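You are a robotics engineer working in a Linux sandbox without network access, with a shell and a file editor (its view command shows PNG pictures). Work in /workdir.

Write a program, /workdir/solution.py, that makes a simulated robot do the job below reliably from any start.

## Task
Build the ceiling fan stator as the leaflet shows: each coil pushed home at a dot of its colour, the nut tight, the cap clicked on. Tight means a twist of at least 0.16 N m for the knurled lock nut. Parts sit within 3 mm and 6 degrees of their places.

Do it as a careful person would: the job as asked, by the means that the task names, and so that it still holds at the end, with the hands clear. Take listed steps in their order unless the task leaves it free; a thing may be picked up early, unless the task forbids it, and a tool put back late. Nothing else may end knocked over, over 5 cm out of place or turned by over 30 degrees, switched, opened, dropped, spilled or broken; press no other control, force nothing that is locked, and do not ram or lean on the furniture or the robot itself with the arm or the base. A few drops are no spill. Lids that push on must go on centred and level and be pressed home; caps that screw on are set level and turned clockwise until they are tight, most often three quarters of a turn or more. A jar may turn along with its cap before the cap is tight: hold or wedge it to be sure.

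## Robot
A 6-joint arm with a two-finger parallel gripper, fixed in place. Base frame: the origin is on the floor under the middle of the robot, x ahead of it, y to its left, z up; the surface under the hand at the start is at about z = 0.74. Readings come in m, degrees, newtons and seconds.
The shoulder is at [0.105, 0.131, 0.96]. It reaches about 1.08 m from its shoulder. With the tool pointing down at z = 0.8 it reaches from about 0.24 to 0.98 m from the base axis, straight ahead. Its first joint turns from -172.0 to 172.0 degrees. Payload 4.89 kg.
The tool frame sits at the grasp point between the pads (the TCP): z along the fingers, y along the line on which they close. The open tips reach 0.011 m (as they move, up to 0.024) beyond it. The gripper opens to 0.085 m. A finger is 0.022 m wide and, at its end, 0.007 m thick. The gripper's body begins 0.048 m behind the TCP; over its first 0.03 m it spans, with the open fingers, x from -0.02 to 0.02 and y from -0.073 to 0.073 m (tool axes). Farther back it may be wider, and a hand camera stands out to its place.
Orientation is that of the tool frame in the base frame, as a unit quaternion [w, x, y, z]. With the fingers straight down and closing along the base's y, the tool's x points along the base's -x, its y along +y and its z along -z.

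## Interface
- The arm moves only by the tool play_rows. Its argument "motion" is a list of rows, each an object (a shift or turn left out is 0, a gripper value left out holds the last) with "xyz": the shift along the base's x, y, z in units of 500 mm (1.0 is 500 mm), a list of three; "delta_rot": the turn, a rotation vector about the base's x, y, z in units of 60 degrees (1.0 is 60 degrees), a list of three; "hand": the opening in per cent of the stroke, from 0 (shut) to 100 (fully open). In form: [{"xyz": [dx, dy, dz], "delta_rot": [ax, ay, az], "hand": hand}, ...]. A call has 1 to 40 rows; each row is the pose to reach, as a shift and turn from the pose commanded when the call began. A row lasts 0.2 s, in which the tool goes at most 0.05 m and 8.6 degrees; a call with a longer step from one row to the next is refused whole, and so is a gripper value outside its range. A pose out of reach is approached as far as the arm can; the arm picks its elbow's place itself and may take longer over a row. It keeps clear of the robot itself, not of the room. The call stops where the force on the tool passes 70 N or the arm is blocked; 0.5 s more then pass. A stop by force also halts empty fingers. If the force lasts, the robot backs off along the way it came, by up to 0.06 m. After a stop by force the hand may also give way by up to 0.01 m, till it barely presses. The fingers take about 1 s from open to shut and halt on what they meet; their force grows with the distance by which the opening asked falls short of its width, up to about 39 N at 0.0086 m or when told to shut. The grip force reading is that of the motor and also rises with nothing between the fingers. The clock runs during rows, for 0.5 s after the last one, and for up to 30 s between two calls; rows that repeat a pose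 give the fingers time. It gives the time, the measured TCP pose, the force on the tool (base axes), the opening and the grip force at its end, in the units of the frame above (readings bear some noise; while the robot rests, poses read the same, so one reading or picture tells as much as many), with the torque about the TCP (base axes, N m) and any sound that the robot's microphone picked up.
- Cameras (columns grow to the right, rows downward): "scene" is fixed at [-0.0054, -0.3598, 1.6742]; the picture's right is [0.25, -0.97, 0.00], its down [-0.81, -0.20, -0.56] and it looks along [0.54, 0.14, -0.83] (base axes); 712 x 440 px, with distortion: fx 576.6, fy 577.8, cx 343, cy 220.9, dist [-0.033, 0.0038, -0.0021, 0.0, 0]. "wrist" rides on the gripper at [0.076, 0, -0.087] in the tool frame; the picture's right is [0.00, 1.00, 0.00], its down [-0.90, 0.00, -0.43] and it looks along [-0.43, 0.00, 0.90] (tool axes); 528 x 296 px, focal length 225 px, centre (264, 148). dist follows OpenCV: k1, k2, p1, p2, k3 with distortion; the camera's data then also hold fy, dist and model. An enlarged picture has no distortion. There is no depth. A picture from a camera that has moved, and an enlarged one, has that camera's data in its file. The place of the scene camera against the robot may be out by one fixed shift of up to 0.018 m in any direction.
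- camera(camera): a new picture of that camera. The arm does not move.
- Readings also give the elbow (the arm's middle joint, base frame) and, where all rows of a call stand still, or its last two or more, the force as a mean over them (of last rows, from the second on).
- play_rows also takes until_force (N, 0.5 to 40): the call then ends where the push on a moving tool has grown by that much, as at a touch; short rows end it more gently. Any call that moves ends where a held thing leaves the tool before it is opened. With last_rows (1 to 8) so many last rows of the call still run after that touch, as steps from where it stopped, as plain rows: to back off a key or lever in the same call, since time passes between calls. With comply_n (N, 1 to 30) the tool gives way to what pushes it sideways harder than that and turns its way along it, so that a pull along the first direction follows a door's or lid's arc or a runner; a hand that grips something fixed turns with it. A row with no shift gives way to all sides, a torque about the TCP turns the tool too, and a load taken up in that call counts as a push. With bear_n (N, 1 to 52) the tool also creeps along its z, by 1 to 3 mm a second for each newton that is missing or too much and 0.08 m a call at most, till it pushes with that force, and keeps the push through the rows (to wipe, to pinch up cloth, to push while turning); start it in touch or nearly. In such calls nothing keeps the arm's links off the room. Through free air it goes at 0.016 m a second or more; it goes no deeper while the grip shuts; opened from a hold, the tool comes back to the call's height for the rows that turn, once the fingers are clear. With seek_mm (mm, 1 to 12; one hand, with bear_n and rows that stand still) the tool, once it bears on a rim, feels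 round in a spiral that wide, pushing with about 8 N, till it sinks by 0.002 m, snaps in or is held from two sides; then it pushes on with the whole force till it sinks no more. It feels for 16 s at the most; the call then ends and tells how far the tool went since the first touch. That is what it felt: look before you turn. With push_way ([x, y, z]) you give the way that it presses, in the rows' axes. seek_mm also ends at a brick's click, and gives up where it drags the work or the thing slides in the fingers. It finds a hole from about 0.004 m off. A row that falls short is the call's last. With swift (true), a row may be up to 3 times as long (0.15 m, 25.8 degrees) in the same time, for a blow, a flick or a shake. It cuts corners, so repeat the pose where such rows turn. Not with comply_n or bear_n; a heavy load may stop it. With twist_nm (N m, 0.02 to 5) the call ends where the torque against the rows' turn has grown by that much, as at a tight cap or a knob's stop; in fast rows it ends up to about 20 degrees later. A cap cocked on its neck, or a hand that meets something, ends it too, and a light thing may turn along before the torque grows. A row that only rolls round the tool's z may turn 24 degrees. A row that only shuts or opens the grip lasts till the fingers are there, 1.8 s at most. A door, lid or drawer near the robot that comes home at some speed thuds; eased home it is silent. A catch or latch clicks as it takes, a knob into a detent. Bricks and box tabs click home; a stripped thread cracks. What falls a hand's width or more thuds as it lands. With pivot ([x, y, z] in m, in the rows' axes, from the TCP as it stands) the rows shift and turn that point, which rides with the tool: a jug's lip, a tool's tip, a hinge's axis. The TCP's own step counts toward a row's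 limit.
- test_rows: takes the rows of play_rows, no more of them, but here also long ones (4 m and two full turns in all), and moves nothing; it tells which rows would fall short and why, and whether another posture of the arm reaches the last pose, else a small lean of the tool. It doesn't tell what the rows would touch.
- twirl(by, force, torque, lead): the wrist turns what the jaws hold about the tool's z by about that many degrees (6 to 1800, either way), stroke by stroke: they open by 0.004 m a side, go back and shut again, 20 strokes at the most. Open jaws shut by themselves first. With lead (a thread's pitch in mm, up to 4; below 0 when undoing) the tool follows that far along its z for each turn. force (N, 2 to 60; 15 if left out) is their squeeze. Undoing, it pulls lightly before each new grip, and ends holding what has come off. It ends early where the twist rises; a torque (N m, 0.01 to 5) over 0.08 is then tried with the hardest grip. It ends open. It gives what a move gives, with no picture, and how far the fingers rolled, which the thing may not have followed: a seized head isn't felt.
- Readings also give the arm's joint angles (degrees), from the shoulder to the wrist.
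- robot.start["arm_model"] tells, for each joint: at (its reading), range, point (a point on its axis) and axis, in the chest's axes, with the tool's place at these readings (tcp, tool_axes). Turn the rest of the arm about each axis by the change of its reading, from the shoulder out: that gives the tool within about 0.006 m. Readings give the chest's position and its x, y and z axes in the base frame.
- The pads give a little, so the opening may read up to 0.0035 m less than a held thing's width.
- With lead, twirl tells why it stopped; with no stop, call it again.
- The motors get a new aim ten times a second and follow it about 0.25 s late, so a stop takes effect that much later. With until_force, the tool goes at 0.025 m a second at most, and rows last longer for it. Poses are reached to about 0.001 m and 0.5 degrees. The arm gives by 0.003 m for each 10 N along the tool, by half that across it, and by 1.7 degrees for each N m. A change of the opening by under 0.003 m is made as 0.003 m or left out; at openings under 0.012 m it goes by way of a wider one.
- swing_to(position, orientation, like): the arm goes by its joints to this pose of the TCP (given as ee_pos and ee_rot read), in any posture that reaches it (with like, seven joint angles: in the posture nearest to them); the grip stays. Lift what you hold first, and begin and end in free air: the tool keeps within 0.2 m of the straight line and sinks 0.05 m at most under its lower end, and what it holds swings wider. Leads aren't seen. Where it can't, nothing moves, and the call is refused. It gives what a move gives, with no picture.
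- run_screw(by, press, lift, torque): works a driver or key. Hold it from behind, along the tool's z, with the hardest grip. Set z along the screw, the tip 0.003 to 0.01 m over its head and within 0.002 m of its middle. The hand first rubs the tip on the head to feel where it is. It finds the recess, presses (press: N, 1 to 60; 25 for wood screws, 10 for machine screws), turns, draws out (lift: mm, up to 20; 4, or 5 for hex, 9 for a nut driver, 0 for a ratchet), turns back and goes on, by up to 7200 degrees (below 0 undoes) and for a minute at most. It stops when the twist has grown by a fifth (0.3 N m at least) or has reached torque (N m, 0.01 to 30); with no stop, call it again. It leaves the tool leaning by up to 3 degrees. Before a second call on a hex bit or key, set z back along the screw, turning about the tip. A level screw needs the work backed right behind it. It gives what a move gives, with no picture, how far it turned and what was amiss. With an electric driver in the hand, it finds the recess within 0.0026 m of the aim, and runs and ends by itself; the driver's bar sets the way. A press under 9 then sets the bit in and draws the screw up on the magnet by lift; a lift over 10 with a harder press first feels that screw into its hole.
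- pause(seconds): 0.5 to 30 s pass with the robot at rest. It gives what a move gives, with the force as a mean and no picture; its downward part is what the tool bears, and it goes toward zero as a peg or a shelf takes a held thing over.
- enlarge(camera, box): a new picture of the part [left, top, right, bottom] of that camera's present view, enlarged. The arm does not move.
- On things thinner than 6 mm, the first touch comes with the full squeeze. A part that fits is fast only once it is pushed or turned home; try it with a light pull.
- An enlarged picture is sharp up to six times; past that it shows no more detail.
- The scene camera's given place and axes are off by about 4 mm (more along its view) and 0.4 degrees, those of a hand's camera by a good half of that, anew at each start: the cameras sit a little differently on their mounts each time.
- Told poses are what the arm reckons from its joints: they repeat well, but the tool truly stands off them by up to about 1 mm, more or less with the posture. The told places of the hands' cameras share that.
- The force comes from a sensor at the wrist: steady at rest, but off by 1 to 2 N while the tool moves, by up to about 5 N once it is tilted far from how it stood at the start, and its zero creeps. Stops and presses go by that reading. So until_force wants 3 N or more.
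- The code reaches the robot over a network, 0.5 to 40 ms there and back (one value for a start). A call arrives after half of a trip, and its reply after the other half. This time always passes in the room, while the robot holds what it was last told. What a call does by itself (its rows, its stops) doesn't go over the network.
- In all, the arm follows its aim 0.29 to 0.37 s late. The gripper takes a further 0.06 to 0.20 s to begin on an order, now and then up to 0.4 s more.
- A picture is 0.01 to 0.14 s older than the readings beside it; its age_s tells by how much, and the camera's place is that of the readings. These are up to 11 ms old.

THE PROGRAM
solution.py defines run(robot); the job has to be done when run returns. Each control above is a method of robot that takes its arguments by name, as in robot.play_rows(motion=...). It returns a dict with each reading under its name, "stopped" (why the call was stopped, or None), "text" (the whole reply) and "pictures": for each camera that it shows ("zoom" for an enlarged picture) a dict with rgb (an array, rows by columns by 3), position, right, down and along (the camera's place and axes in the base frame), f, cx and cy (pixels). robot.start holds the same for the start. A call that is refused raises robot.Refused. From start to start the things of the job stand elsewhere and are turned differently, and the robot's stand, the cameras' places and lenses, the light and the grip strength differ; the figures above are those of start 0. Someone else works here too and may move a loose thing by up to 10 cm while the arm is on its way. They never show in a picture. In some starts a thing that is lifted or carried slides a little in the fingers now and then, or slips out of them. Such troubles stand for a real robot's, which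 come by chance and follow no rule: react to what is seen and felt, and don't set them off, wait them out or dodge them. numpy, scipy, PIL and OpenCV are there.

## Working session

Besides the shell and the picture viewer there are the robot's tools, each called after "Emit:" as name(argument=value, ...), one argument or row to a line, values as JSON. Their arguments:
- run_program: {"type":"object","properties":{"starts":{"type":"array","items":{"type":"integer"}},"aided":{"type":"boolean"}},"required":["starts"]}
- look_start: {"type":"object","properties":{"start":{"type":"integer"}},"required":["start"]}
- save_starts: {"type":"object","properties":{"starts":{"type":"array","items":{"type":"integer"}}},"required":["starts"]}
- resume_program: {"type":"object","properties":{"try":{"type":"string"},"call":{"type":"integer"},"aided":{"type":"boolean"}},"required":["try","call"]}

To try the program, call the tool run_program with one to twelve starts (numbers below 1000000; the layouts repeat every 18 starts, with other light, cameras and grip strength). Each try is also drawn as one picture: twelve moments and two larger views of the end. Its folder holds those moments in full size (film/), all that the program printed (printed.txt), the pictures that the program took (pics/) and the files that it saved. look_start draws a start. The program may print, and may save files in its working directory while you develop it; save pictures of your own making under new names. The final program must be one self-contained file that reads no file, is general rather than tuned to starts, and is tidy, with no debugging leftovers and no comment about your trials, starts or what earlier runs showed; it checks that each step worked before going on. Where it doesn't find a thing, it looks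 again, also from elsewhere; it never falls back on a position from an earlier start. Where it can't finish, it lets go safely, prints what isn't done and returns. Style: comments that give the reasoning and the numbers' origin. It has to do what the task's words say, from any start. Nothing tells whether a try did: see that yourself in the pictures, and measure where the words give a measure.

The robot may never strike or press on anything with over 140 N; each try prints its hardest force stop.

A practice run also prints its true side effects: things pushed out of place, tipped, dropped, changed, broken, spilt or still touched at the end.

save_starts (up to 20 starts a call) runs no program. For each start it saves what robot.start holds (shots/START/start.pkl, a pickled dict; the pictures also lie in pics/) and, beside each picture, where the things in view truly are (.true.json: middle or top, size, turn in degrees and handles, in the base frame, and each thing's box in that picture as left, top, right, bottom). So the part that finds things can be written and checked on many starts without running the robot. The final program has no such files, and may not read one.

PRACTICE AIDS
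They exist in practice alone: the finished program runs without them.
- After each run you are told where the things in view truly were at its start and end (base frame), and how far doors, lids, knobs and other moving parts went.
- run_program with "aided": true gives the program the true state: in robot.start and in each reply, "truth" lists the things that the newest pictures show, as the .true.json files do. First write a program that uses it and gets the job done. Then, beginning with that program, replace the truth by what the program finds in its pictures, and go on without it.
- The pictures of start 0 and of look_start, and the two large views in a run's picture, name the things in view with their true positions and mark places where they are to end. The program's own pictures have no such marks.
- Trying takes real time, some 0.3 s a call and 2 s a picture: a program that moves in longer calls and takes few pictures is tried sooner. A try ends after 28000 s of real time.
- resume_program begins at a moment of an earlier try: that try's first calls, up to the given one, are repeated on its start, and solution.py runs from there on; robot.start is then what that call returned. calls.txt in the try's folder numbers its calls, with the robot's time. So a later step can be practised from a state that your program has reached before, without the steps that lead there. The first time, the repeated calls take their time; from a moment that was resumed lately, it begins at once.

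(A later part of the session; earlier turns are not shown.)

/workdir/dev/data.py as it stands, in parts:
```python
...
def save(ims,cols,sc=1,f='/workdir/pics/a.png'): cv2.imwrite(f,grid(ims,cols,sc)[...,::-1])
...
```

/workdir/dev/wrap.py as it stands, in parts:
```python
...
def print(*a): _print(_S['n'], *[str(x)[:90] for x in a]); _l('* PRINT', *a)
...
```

View /tmp/m.png

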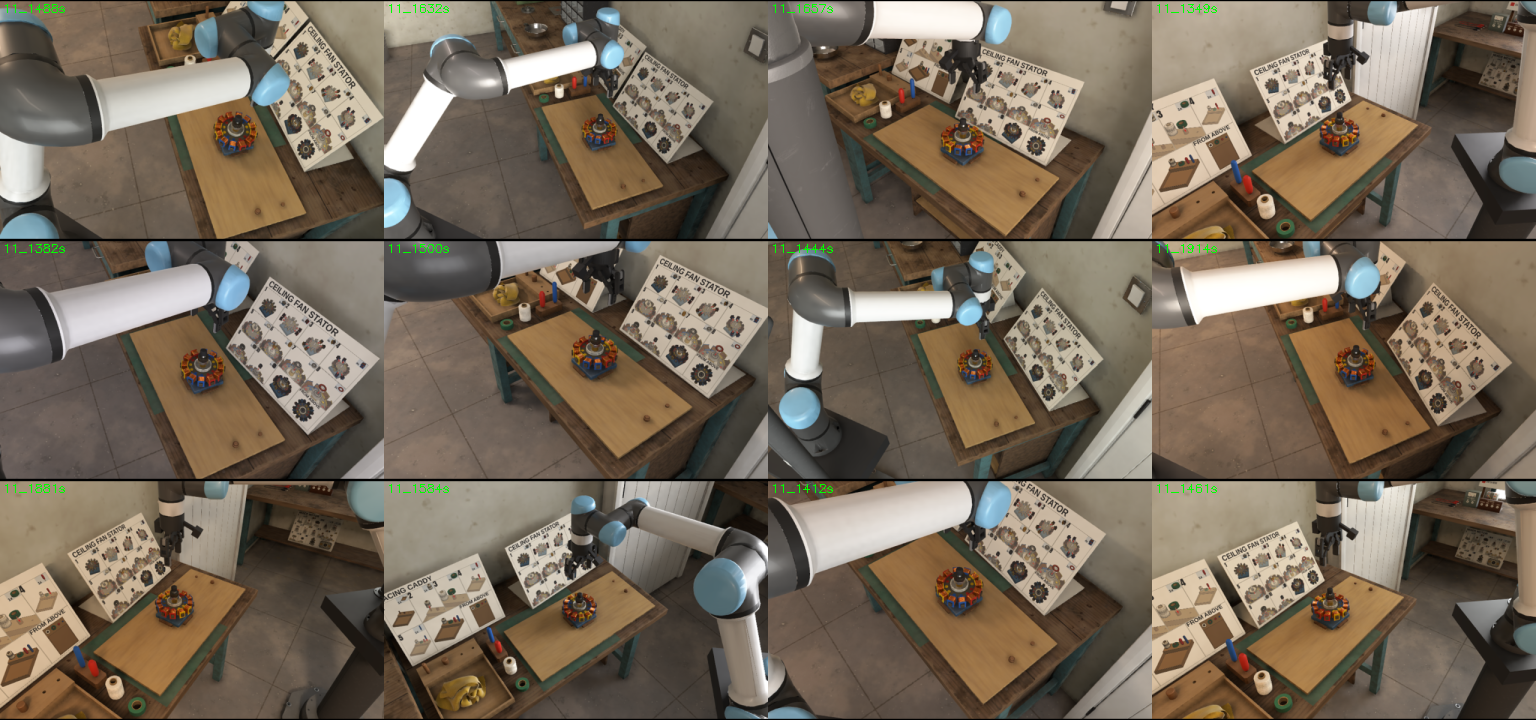

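View /workdir/runs/037_start63005/film.png

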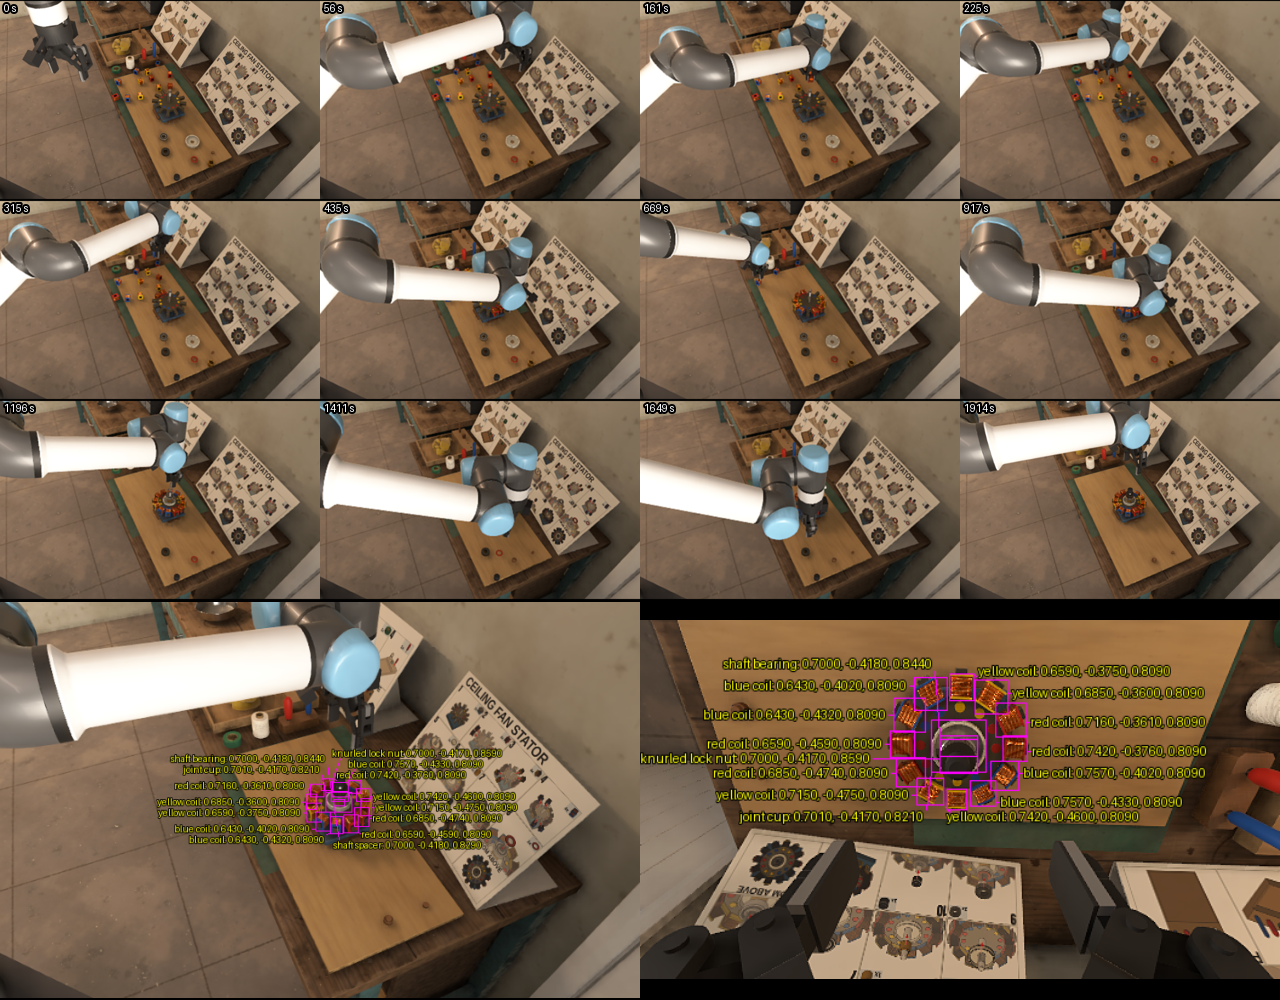

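Emit:
run_program(
  starts=[126012,135013,144014,153015,162016,171017],
)

```text
start 126012: the program ran to its end; ended at 1419 s after 691 calls; force stops 0; side effects: none; picture: runs/038_start126012/film.png
truly, at the start (base frame, m): red coil middle [0.865, -0.232, 0.766], turned -89.0 degrees; red coil middle [0.922, -0.19, 0.766], turned -142.0 degrees; yellow coil middle [0.885, -0.08, 0.766], turned -10.0 degrees; yellow coil middle [0.824, -0.166, 0.766], turned -135.0 degrees; blue coil middle [0.765, -0.002, 0.766], turned -122.0 degrees; blue coil middle [0.844, -0.054, 0.766], turned -136.0 degrees; red coil middle [0.778, -0.043, 0.766], turned -135.0 degrees; red coil middle [0.863, -0.127, 0.766], turned -135.0 degrees; yellow coil middle [0.781, -0.124, 0.766], turned -45.0 degrees; yellow coil middle [0.82, -0.085, 0.766], turned -45.0 degrees; blue coil middle [0.944, -0.131, 0.766], turned -45.0 degrees; blue coil middle [0.694, 0.005, 0.751], turned -124.0 degrees; joint cup middle [0.643, -0.393, 0.757], turned -55.0 degrees; shaft spacer middle [0.551, -0.47, 0.762], turned -120.0 degrees; shaft bearing middle [0.527, -0.528, 0.757], turned -149.0 degrees; fibre washer middle [0.498, -0.449, 0.763], turned -135.0 degrees
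truly, at the end (base frame, m): red coil middle [0.742, -0.235, 0.809], turned -135.0 degrees; red coil middle [0.658, -0.318, 0.809], turned -135.0 degrees; yellow coil middle [0.741, -0.319, 0.809], turned -45.0 degrees; yellow coil middle [0.686, -0.219, 0.809], turned 105.0 degrees; blue coil middle [0.643, -0.291, 0.809], turned -165.0 degrees; blue coil middle [0.643, -0.26, 0.809], turned 165.0 degrees; red coil middle [0.684, -0.333, 0.809], turned 75.0 degrees; red coil middle [0.716, -0.22, 0.809], turned 75.0 degrees; yellow coil middle [0.659, -0.234, 0.809], turned -45.0 degrees; yellow coil middle [0.715, -0.334, 0.809], turned 105.0 degrees; blue coil middle [0.757, -0.292, 0.809], turned 165.0 degrees; blue coil middle [0.757, -0.261, 0.809], turned -165.0 degrees; joint cup middle [0.701, -0.276, 0.821], turned -15.0 degrees; shaft spacer middle [0.7, -0.276, 0.829], turned -96.0 degrees; shaft bearing middle [0.7, -0.276, 0.844], turned -27.0 degrees; knurled lock nut middle [0.7, -0.276, 0.859], turned 179.0 degrees
Trying again: the part slipped out of the fingers
The stator is built.

start 135013: the program ran to its end; ended at 1532 s after 749 calls; force stops 0; side effects: none; picture: runs/038_start135013/film.png
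truly, at the start (base frame, m): red coil middle [0.797, -0.237, 0.766], turned 84.0 degrees; red coil middle [0.836, -0.19, 0.766], turned 56.0 degrees; yellow coil middle [0.831, -0.089, 0.766], turned -135.0 degrees; yellow coil middle [0.707, -0.176, 0.766], turned 6.0 degrees; blue coil middle [0.744, 0.02, 0.766], turned 35.0 degrees; blue coil middle [0.804, 0.032, 0.751], turned 128.0 degrees; red coil middle [0.643, -0.002, 0.754], turned -138.0 degrees; red coil middle [0.792, -0.127, 0.766], turned -135.0 degrees; yellow coil middle [0.694, -0.13, 0.766], turned 52.0 degrees; yellow coil middle [0.763, -0.072, 0.766], turned 99.0 degrees; blue coil middle [0.873, -0.051, 0.751], turned 40.0 degrees; blue coil middle [0.612, -0.082, 0.766], turned 168.0 degrees; joint cup middle [0.592, -0.439, 0.757], turned -66.0 degrees; shaft spacer middle [0.481, -0.365, 0.762], turned -25.0 degrees; shaft bearing middle [0.495, -0.308, 0.757], turned 160.0 degrees; fibre washer middle [0.428, -0.449, 0.763], turned -135.0 degrees
truly, at the end (base frame, m): red coil middle [0.588, -0.318, 0.809], turned -135.0 degrees; red coil middle [0.645, -0.219, 0.809], turned -105.0 degrees; yellow coil middle [0.671, -0.318, 0.809], turned 135.0 degrees; yellow coil middle [0.588, -0.234, 0.809], turned 135.0 degrees; blue coil middle [0.572, -0.291, 0.809], turned 15.0 degrees; blue coil middle [0.687, -0.262, 0.809], turned 15.0 degrees; red coil middle [0.613, -0.333, 0.809], turned -105.0 degrees; red coil middle [0.671, -0.235, 0.809], turned 45.0 degrees; yellow coil middle [0.615, -0.219, 0.809], turned -75.0 degrees; yellow coil middle [0.644, -0.333, 0.809], turned -75.0 degrees; blue coil middle [0.686, -0.292, 0.809], turned -15.0 degrees; blue coil middle [0.573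, -0.26, 0.809], turned 165.0 degrees; joint cup middle [0.63, -0.277, 0.821], turned -59.0 degrees; shaft spacer middle [0.63, -0.276, 0.829], turned -3.0 degrees; shaft bearing middle [0.63, -0.276, 0.844], turned 156.0 degrees; knurled lock nut middle [0.629, -0.276, 0.858], turned -110.0 degrees
Trying again: the fingers did not close on the red coil
The stator is built.

start 144014: the program ran to its end; ended at 1416 s after 675 calls; force stops 0; side effects: none; picture: runs/038_start144014/film.png
truly, at the start (base frame, m): red coil middle [0.777, -0.247, 0.766], turned 161.0 degrees; red coil middle [0.799, -0.205, 0.766], turned -45.0 degrees; yellow coil middle [0.811, -0.1, 0.766], turned 128.0 degrees; yellow coil middle [0.716, -0.185, 0.766], turned 40.0 degrees; blue coil middle [0.726, 0.04, 0.751], turned -74.0 degrees; blue coil middle [0.753, -0.081, 0.766], turned -45.0 degrees; red coil middle [0.66, -0.028, 0.766], turned 13.0 degrees; red coil middle [0.767, -0.136, 0.766], turned -90.0 degrees; yellow coil middle [0.65, -0.151, 0.766], turned 77.0 degrees; yellow coil middle [0.714, -0.12, 0.766], turned -45.0 degrees; blue coil middle [0.845, -0.129, 0.766], turned -70.0 degrees; blue coil middle [0.622, -0.102, 0.766], turned -98.0 degrees; joint cup middle [0.558, -0.459, 0.757], turned -144.0 degrees; shaft spacer middle [0.388, -0.418, 0.762], turned 169.0 degrees; shaft bearing middle [0.499, -0.378, 0.757], turned 116.0 degrees; fibre washer middle [0.392, -0.484, 0.763], turned -135.0 degrees
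truly, at the end (base frame, m): red coil middle [0.636, -0.27, 0.809], turned 45.0 degrees; red coil middle [0.61, -0.255, 0.809], turned -105.0 degrees; yellow coil middle [0.635, -0.354, 0.809], turned 135.0 degrees; yellow coil middle [0.553, -0.269, 0.809], turned -45.0 degrees; blue coil middle [0.651, -0.297, 0.809], turned 15.0 degrees; blue coil middle [0.537, -0.327, 0.809], turned 15.0 degrees; red coil middle [0.578, -0.368, 0.809], turned 75.0 degrees; red coil middle [0.552, -0.353, 0.809], turned 45.0 degrees; yellow coil middle [0.579, -0.254, 0.809], turned 105.0 degrees; yellow coil middle [0.609, -0.369, 0.809], turned 105.0 degrees; blue coil middle [0.651, -0.327, 0.809], turned 165.0 degrees; blue coil middle [0.537, -0.296, 0.809], turned -15.0 degrees; joint cup middle [0.594, -0.312, 0.821], turned -127.0 degrees; shaft spacer middle [0.595, -0.312, 0.829], turned -173.0 degrees; shaft bearing middle [0.594, -0.312, 0.844], turned -177.0 degrees; knurled lock nut middle [0.594, -0.311, 0.859], turned -38.0 degrees
The stator is built.

start 153015: the program ran to its end; ended at 1418 s after 682 calls; force stops 0; side effects: none; picture: runs/038_start153015/film.png
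truly, at the start (base frame, m): red coil middle [0.911, -0.276, 0.766], turned -34.0 degrees; red coil middle [0.944, -0.234, 0.766], turned 118.0 degrees; yellow coil middle [0.955, -0.124, 0.766], turned 126.0 degrees; yellow coil middle [0.859, -0.202, 0.766], turned -135.0 degrees; blue coil middle [0.848, 0.004, 0.766], turned 179.0 degrees; blue coil middle [0.931, -0.07, 0.766], turned -78.0 degrees; red coil middle [0.735, -0.03, 0.751], turned -124.0 degrees; red coil middle [0.899, -0.176, 0.766], turned 136.0 degrees; yellow coil middle [0.798, -0.161, 0.766], turned 138.0 degrees; yellow coil middle [0.885, -0.101, 0.766], turned 141.0 degrees; blue coil middle [0.996, -0.182, 0.766], turned 121.0 degrees; blue coil middle [0.706, -0.086, 0.754], turned -72.0 degrees; joint cup middle [0.631, -0.463, 0.757], turned 40.0 degrees; shaft spacer middle [0.485, -0.472, 0.762], turned 119.0 degrees; shaft bearing middle [0.593, -0.39, 0.757], turned 56.0 degrees; fibre washer middle [0.534, -0.484, 0.763], turned -135.0 degrees
truly, at the end (base frame, m): red coil middle [0.778, -0.269, 0.809], turned -135.0 degrees; red coil middle [0.694, -0.353, 0.809], turned -135.0 degrees; yellow coil middle [0.777, -0.353, 0.809], turned 135.0 degrees; yellow coil middle [0.695, -0.269, 0.809], turned 135.0 degrees; blue coil middle [0.793, -0.327, 0.809], turned -15.0 degrees; blue coil middle [0.679, -0.326, 0.809], turned 15.0 degrees; red coil middle [0.72, -0.368, 0.809], turned -105.0 degrees; red coil middle [0.752, -0.254, 0.809], turned 75.0 degrees; yellow coil middle [0.722, -0.254, 0.809], turned 105.0 degrees; yellow coil middle [0.751, -0.368, 0.809], turned -75.0 degrees; blue coil middle [0.679, -0.295, 0.809], turned 165.0 degrees; blue coil middle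 [0.793, -0.296, 0.809], turned -165.0 degrees; joint cup middle [0.736, -0.311, 0.821], turned 50.0 degrees; shaft spacer middle [0.736, -0.311, 0.829], turned 145.0 degrees; shaft bearing middle [0.736, -0.311, 0.844], turned 67.0 degrees; knurled lock nut middle [0.736, -0.311, 0.859], turned -117.0 degrees
The stator is built.

start 162016: the program ran to its end; ended at 1579 s after 776 calls; force stops 0; side effects: none; picture: runs/038_start162016/film.png
truly, at the start (base frame, m): red coil middle [0.826, -0.199, 0.766], turned 36.0 degrees; red coil middle [0.879, -0.176, 0.766], turned -97.0 degrees; yellow coil middle [0.905, -0.048, 0.766], turned 1.0 degrees; yellow coil middle [0.772, -0.132, 0.766], turned -78.0 degrees; blue coil middle [0.738, 0.098, 0.754], turned -87.0 degrees; blue coil middle [0.846, 0.001, 0.766], turned -89.0 degrees; red coil middle [0.709, 0.03, 0.766], turned 9.0 degrees; red coil middle [0.844, -0.091, 0.766], turned -168.0 degrees; yellow coil middle [0.727, -0.105, 0.766], turned 28.0 degrees; yellow coil middle [0.785, -0.049, 0.766], turned -45.0 degrees; blue coil middle [0.919, -0.132, 0.766], turned -3.0 degrees; blue coil middle [0.675, -0.033, 0.766], turned 114.0 degrees; joint cup middle [0.522, -0.358, 0.757], turned 79.0 degrees; shaft spacer middle [0.452, -0.497, 0.751], turned 134.0 degrees; shaft bearing middle [0.366, -0.388, 0.755], turned 17.0 degrees; fibre washer middle [0.463, -0.414, 0.763], turned -135.0 degrees
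truly, at the end (base frame, m): red coil middle [0.649, -0.298, 0.809], turned 75.0 degrees; red coil middle [0.707, -0.199, 0.809], turned -135.0 degrees; yellow coil middle [0.706, -0.283, 0.809], turned -45.0 degrees; yellow coil middle [0.624, -0.198, 0.809], turned -45.0 degrees; blue coil middle [0.722, -0.226, 0.809], turned 15.0 degrees; blue coil middle [0.722, -0.256, 0.809], turned 165.0 degrees; red coil middle [0.623, -0.282, 0.809], turned 45.0 degrees; red coil middle [0.681, -0.184, 0.809], turned 75.0 degrees; yellow coil middle [0.65, -0.184, 0.809], turned -75.0 degrees; yellow coil middle [0.68, -0.298, 0.809], turned 105.0 degrees; blue coil middle [0.608, -0.256, 0.809], turned -165.0 degrees; blue coil middle [0.608, -0.225, 0.809], turned 165.0 degrees; joint cup middle [0.665, -0.241, 0.821], turned 91.0 degrees; shaft spacer middle [0.665, -0.241, 0.829], turned 152.0 degrees; shaft bearing middle [0.665, -0.241, 0.844], turned 144.0 degrees; knurled lock nut middle [0.665, -0.241, 0.859], turned 23.0 degrees
Trying again: the fingers did not close on the red coil
Trying again: the part slipped out of the fingers
Trying again: the part slipped out of the fingers
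Trying again: the part slipped out of the fingers
Trying again: the part slipped out of the fingers
The stator is built.

start 171017: the program ran to its end; ended at 1282 s after 603 calls; force stops 0; side effects: none; picture: runs/038_start171017/film.png
truly, at the start (base frame, m): red coil middle [0.84, -0.294, 0.766], turned 26.0 degrees; red coil middle [0.828, -0.228, 0.766], turned -156.0 degrees; yellow coil middle [0.831, -0.159, 0.766], turned -135.0 degrees; yellow coil middle [0.753, -0.237, 0.766], turned -135.0 degrees; blue coil middle [0.728, -0.058, 0.766], turned 151.0 degrees; blue coil middle [0.788, -0.117, 0.766], turned -45.0 degrees; red coil middle [0.667, -0.09, 0.766], turned -16.0 degrees; red coil middle [0.792, -0.198, 0.766], turned -135.0 degrees; yellow coil middle [0.697, -0.214, 0.766], turned -1.0 degrees; yellow coil middle [0.75, -0.156, 0.766], turned -45.0 degrees; blue coil middle [0.889, -0.19, 0.766], turned 92.0 degrees; blue coil middle [0.646, -0.188, 0.766], turned -75.0 degrees; joint cup middle [0.544, -0.549, 0.757], turned -38.0 degrees; shaft spacer middle [0.408, -0.435, 0.762], turned 108.0 degrees; shaft bearing middle [0.587, -0.477, 0.757], turned -124.0 degrees; fibre washer middle [0.428, -0.52, 0.763], turned -135.0 degrees
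truly, at the end (base frame, m): red coil middle [0.671, -0.305, 0.809], turned -135.0 degrees; red coil middle [0.588, -0.389, 0.809], turned -135.0 degrees; yellow coil middle [0.671, -0.389, 0.809], turned 135.0 degrees; yellow coil middle [0.588, -0.305, 0.809], turned 135.0 degrees; blue coil middle [0.687, -0.332, 0.809], turned 15.0 degrees; blue coil middle [0.573, -0.362, 0.809], turned 15.0 degrees; red coil middle [0.614, -0.404, 0.809], turned 75.0 degrees; red coil middle [0.646, -0.29, 0.809], turned 75.0 degrees; yellow coil middle [0.615, -0.29, 0.809], turned -75.0 degrees; yellow coil middle [0.644, -0.404, 0.809], turned 105.0 degrees; blue coil middle [0.686, -0.363, 0.809], turned -15.0 degrees; blue coil middle [0.573, -0.331, 0.809], turned -15.0 degrees; joint cup middle [0.629, -0.347, 0.821], turned -21.0 degrees; shaft spacer middle [0.63, -0.347, 0.829], turned 124.0 degrees; shaft bearing middle [0.63, -0.347, 0.844], turned -90.0 degrees; knurled lock nut middle [0.63, -0.347, 0.858], turned 129.0 degrees
The stator is built.
```

```bash
cd /workdir && md5sum solution.py runs/038_start126012/solution.py runs/037_start18000/solution.py && echo && cat runs/037_*/printed.txt runs/038_*/printed.txt | sed -E 's/(red|yellow|blue) coil/coil/' | sort | uniq -c && echo && grep -c "slipped out" runs/037_*/printed.txt runs/038_*/printed.txt
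python3 - <<'E'
import glob
from PIL import Image
fs=sorted(glob.glob('/workdir/runs/038_*/film/11_*.png'))
ims=[Image.open(f).convert('RGB') for f in fs]
w,h=ims[0].size
M=Image.new('RGB',(3*w,2*h))
for i,im in enumerate(ims): M.paste(im,((i%3)*w,(i//3)*h))
M.save('/tmp/m.png'); print(M.size)
E
```

```text
c3bad3078b854c2e0fe029d78bcfd6e4  solution.py
c3bad3078b854c2e0fe029d78bcfd6e4  runs/038_start126012/solution.py
c3bad3078b854c2e0fe029d78bcfd6e4  runs/037_start18000/solution.py

     18 The stator is built.
      1 Trying again: the coil does not go onto its tooth
      3 Trying again: the coil has slid too far in the fingers
      4 Trying again: the fingers did not close on the coil
     17 Trying again: the part slipped out of the fingers
      1 Trying again: the washer does not go onto the shaft

runs/037_start108010/printed.txt:2
runs/037_start117011/printed.txt:1
runs/037_start18000/printed.txt:4
runs/037_start27001/printed.txt:0
runs/037_start36002/printed.txt:0
runs/037_start45003/printed.txt:1
runs/037_start54004/printed.txt:0
runs/037_start63005/printed.txt:0
runs/037_start72006/printed.txt:2
runs/037_start81007/printed.txt:1
runs/037_start90008/printed.txt:1
runs/037_start99009/printed.txt:0
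runs/038_start126012/printed.txt:1
runs/038_start135013/printed.txt:0
runs/038_start144014/printed.txt:0
runs/038_start153015/printed.txt:0
runs/038_start162016/printed.txt:4
runs/038_start171017/printed.txt:0
(1920, 800)
```

View /tmp/m.png

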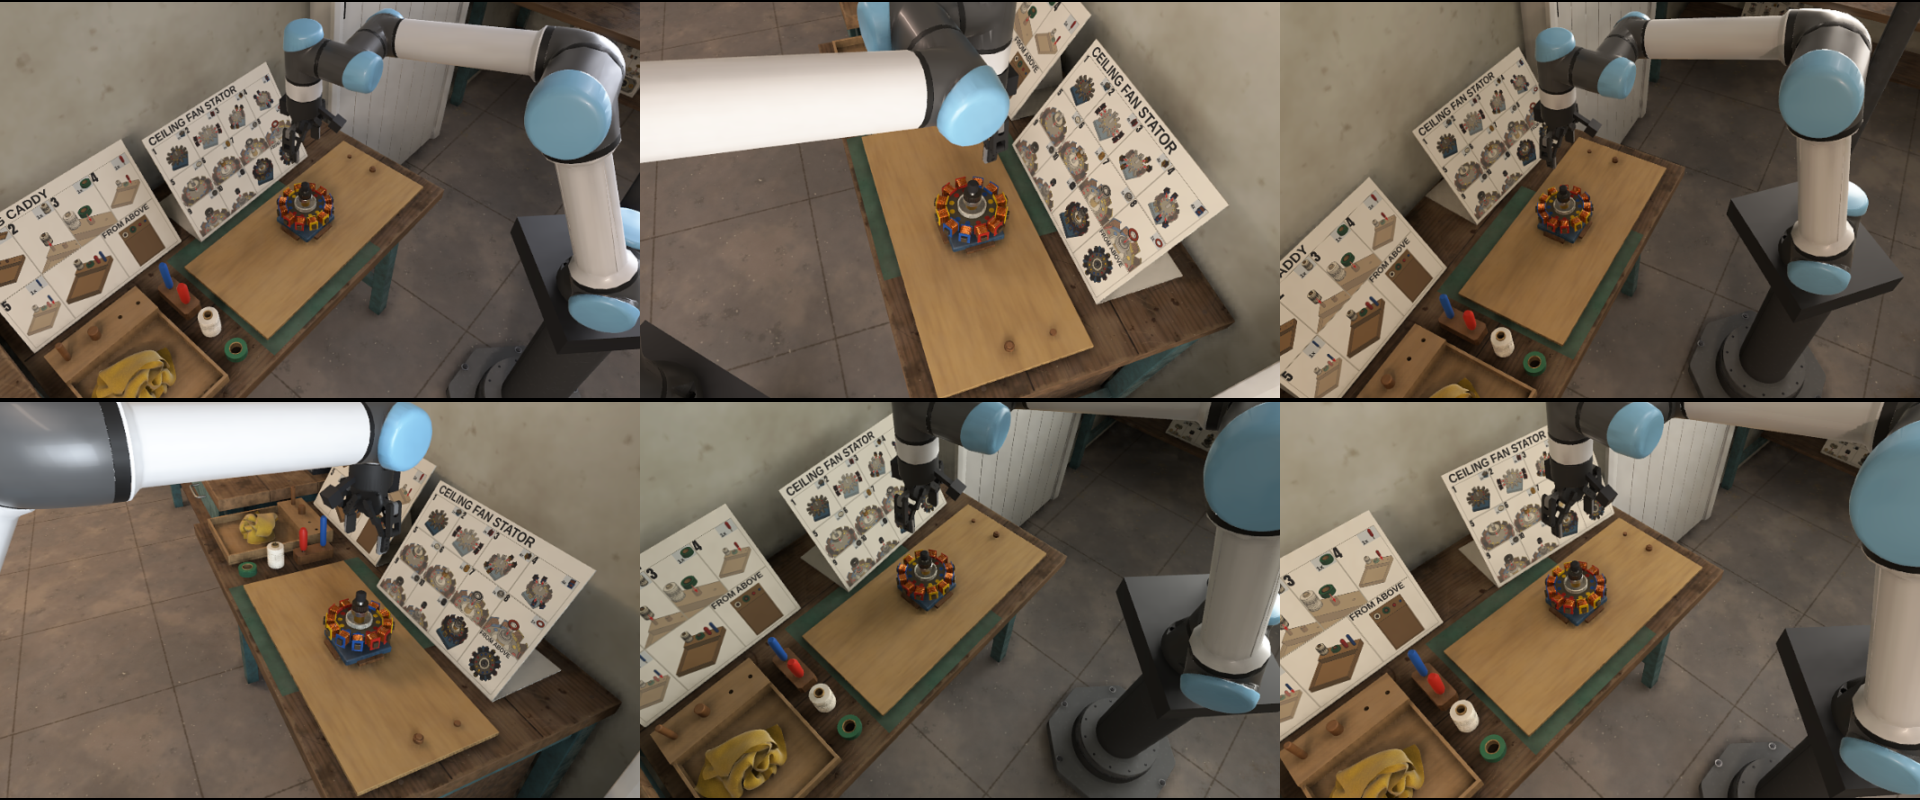

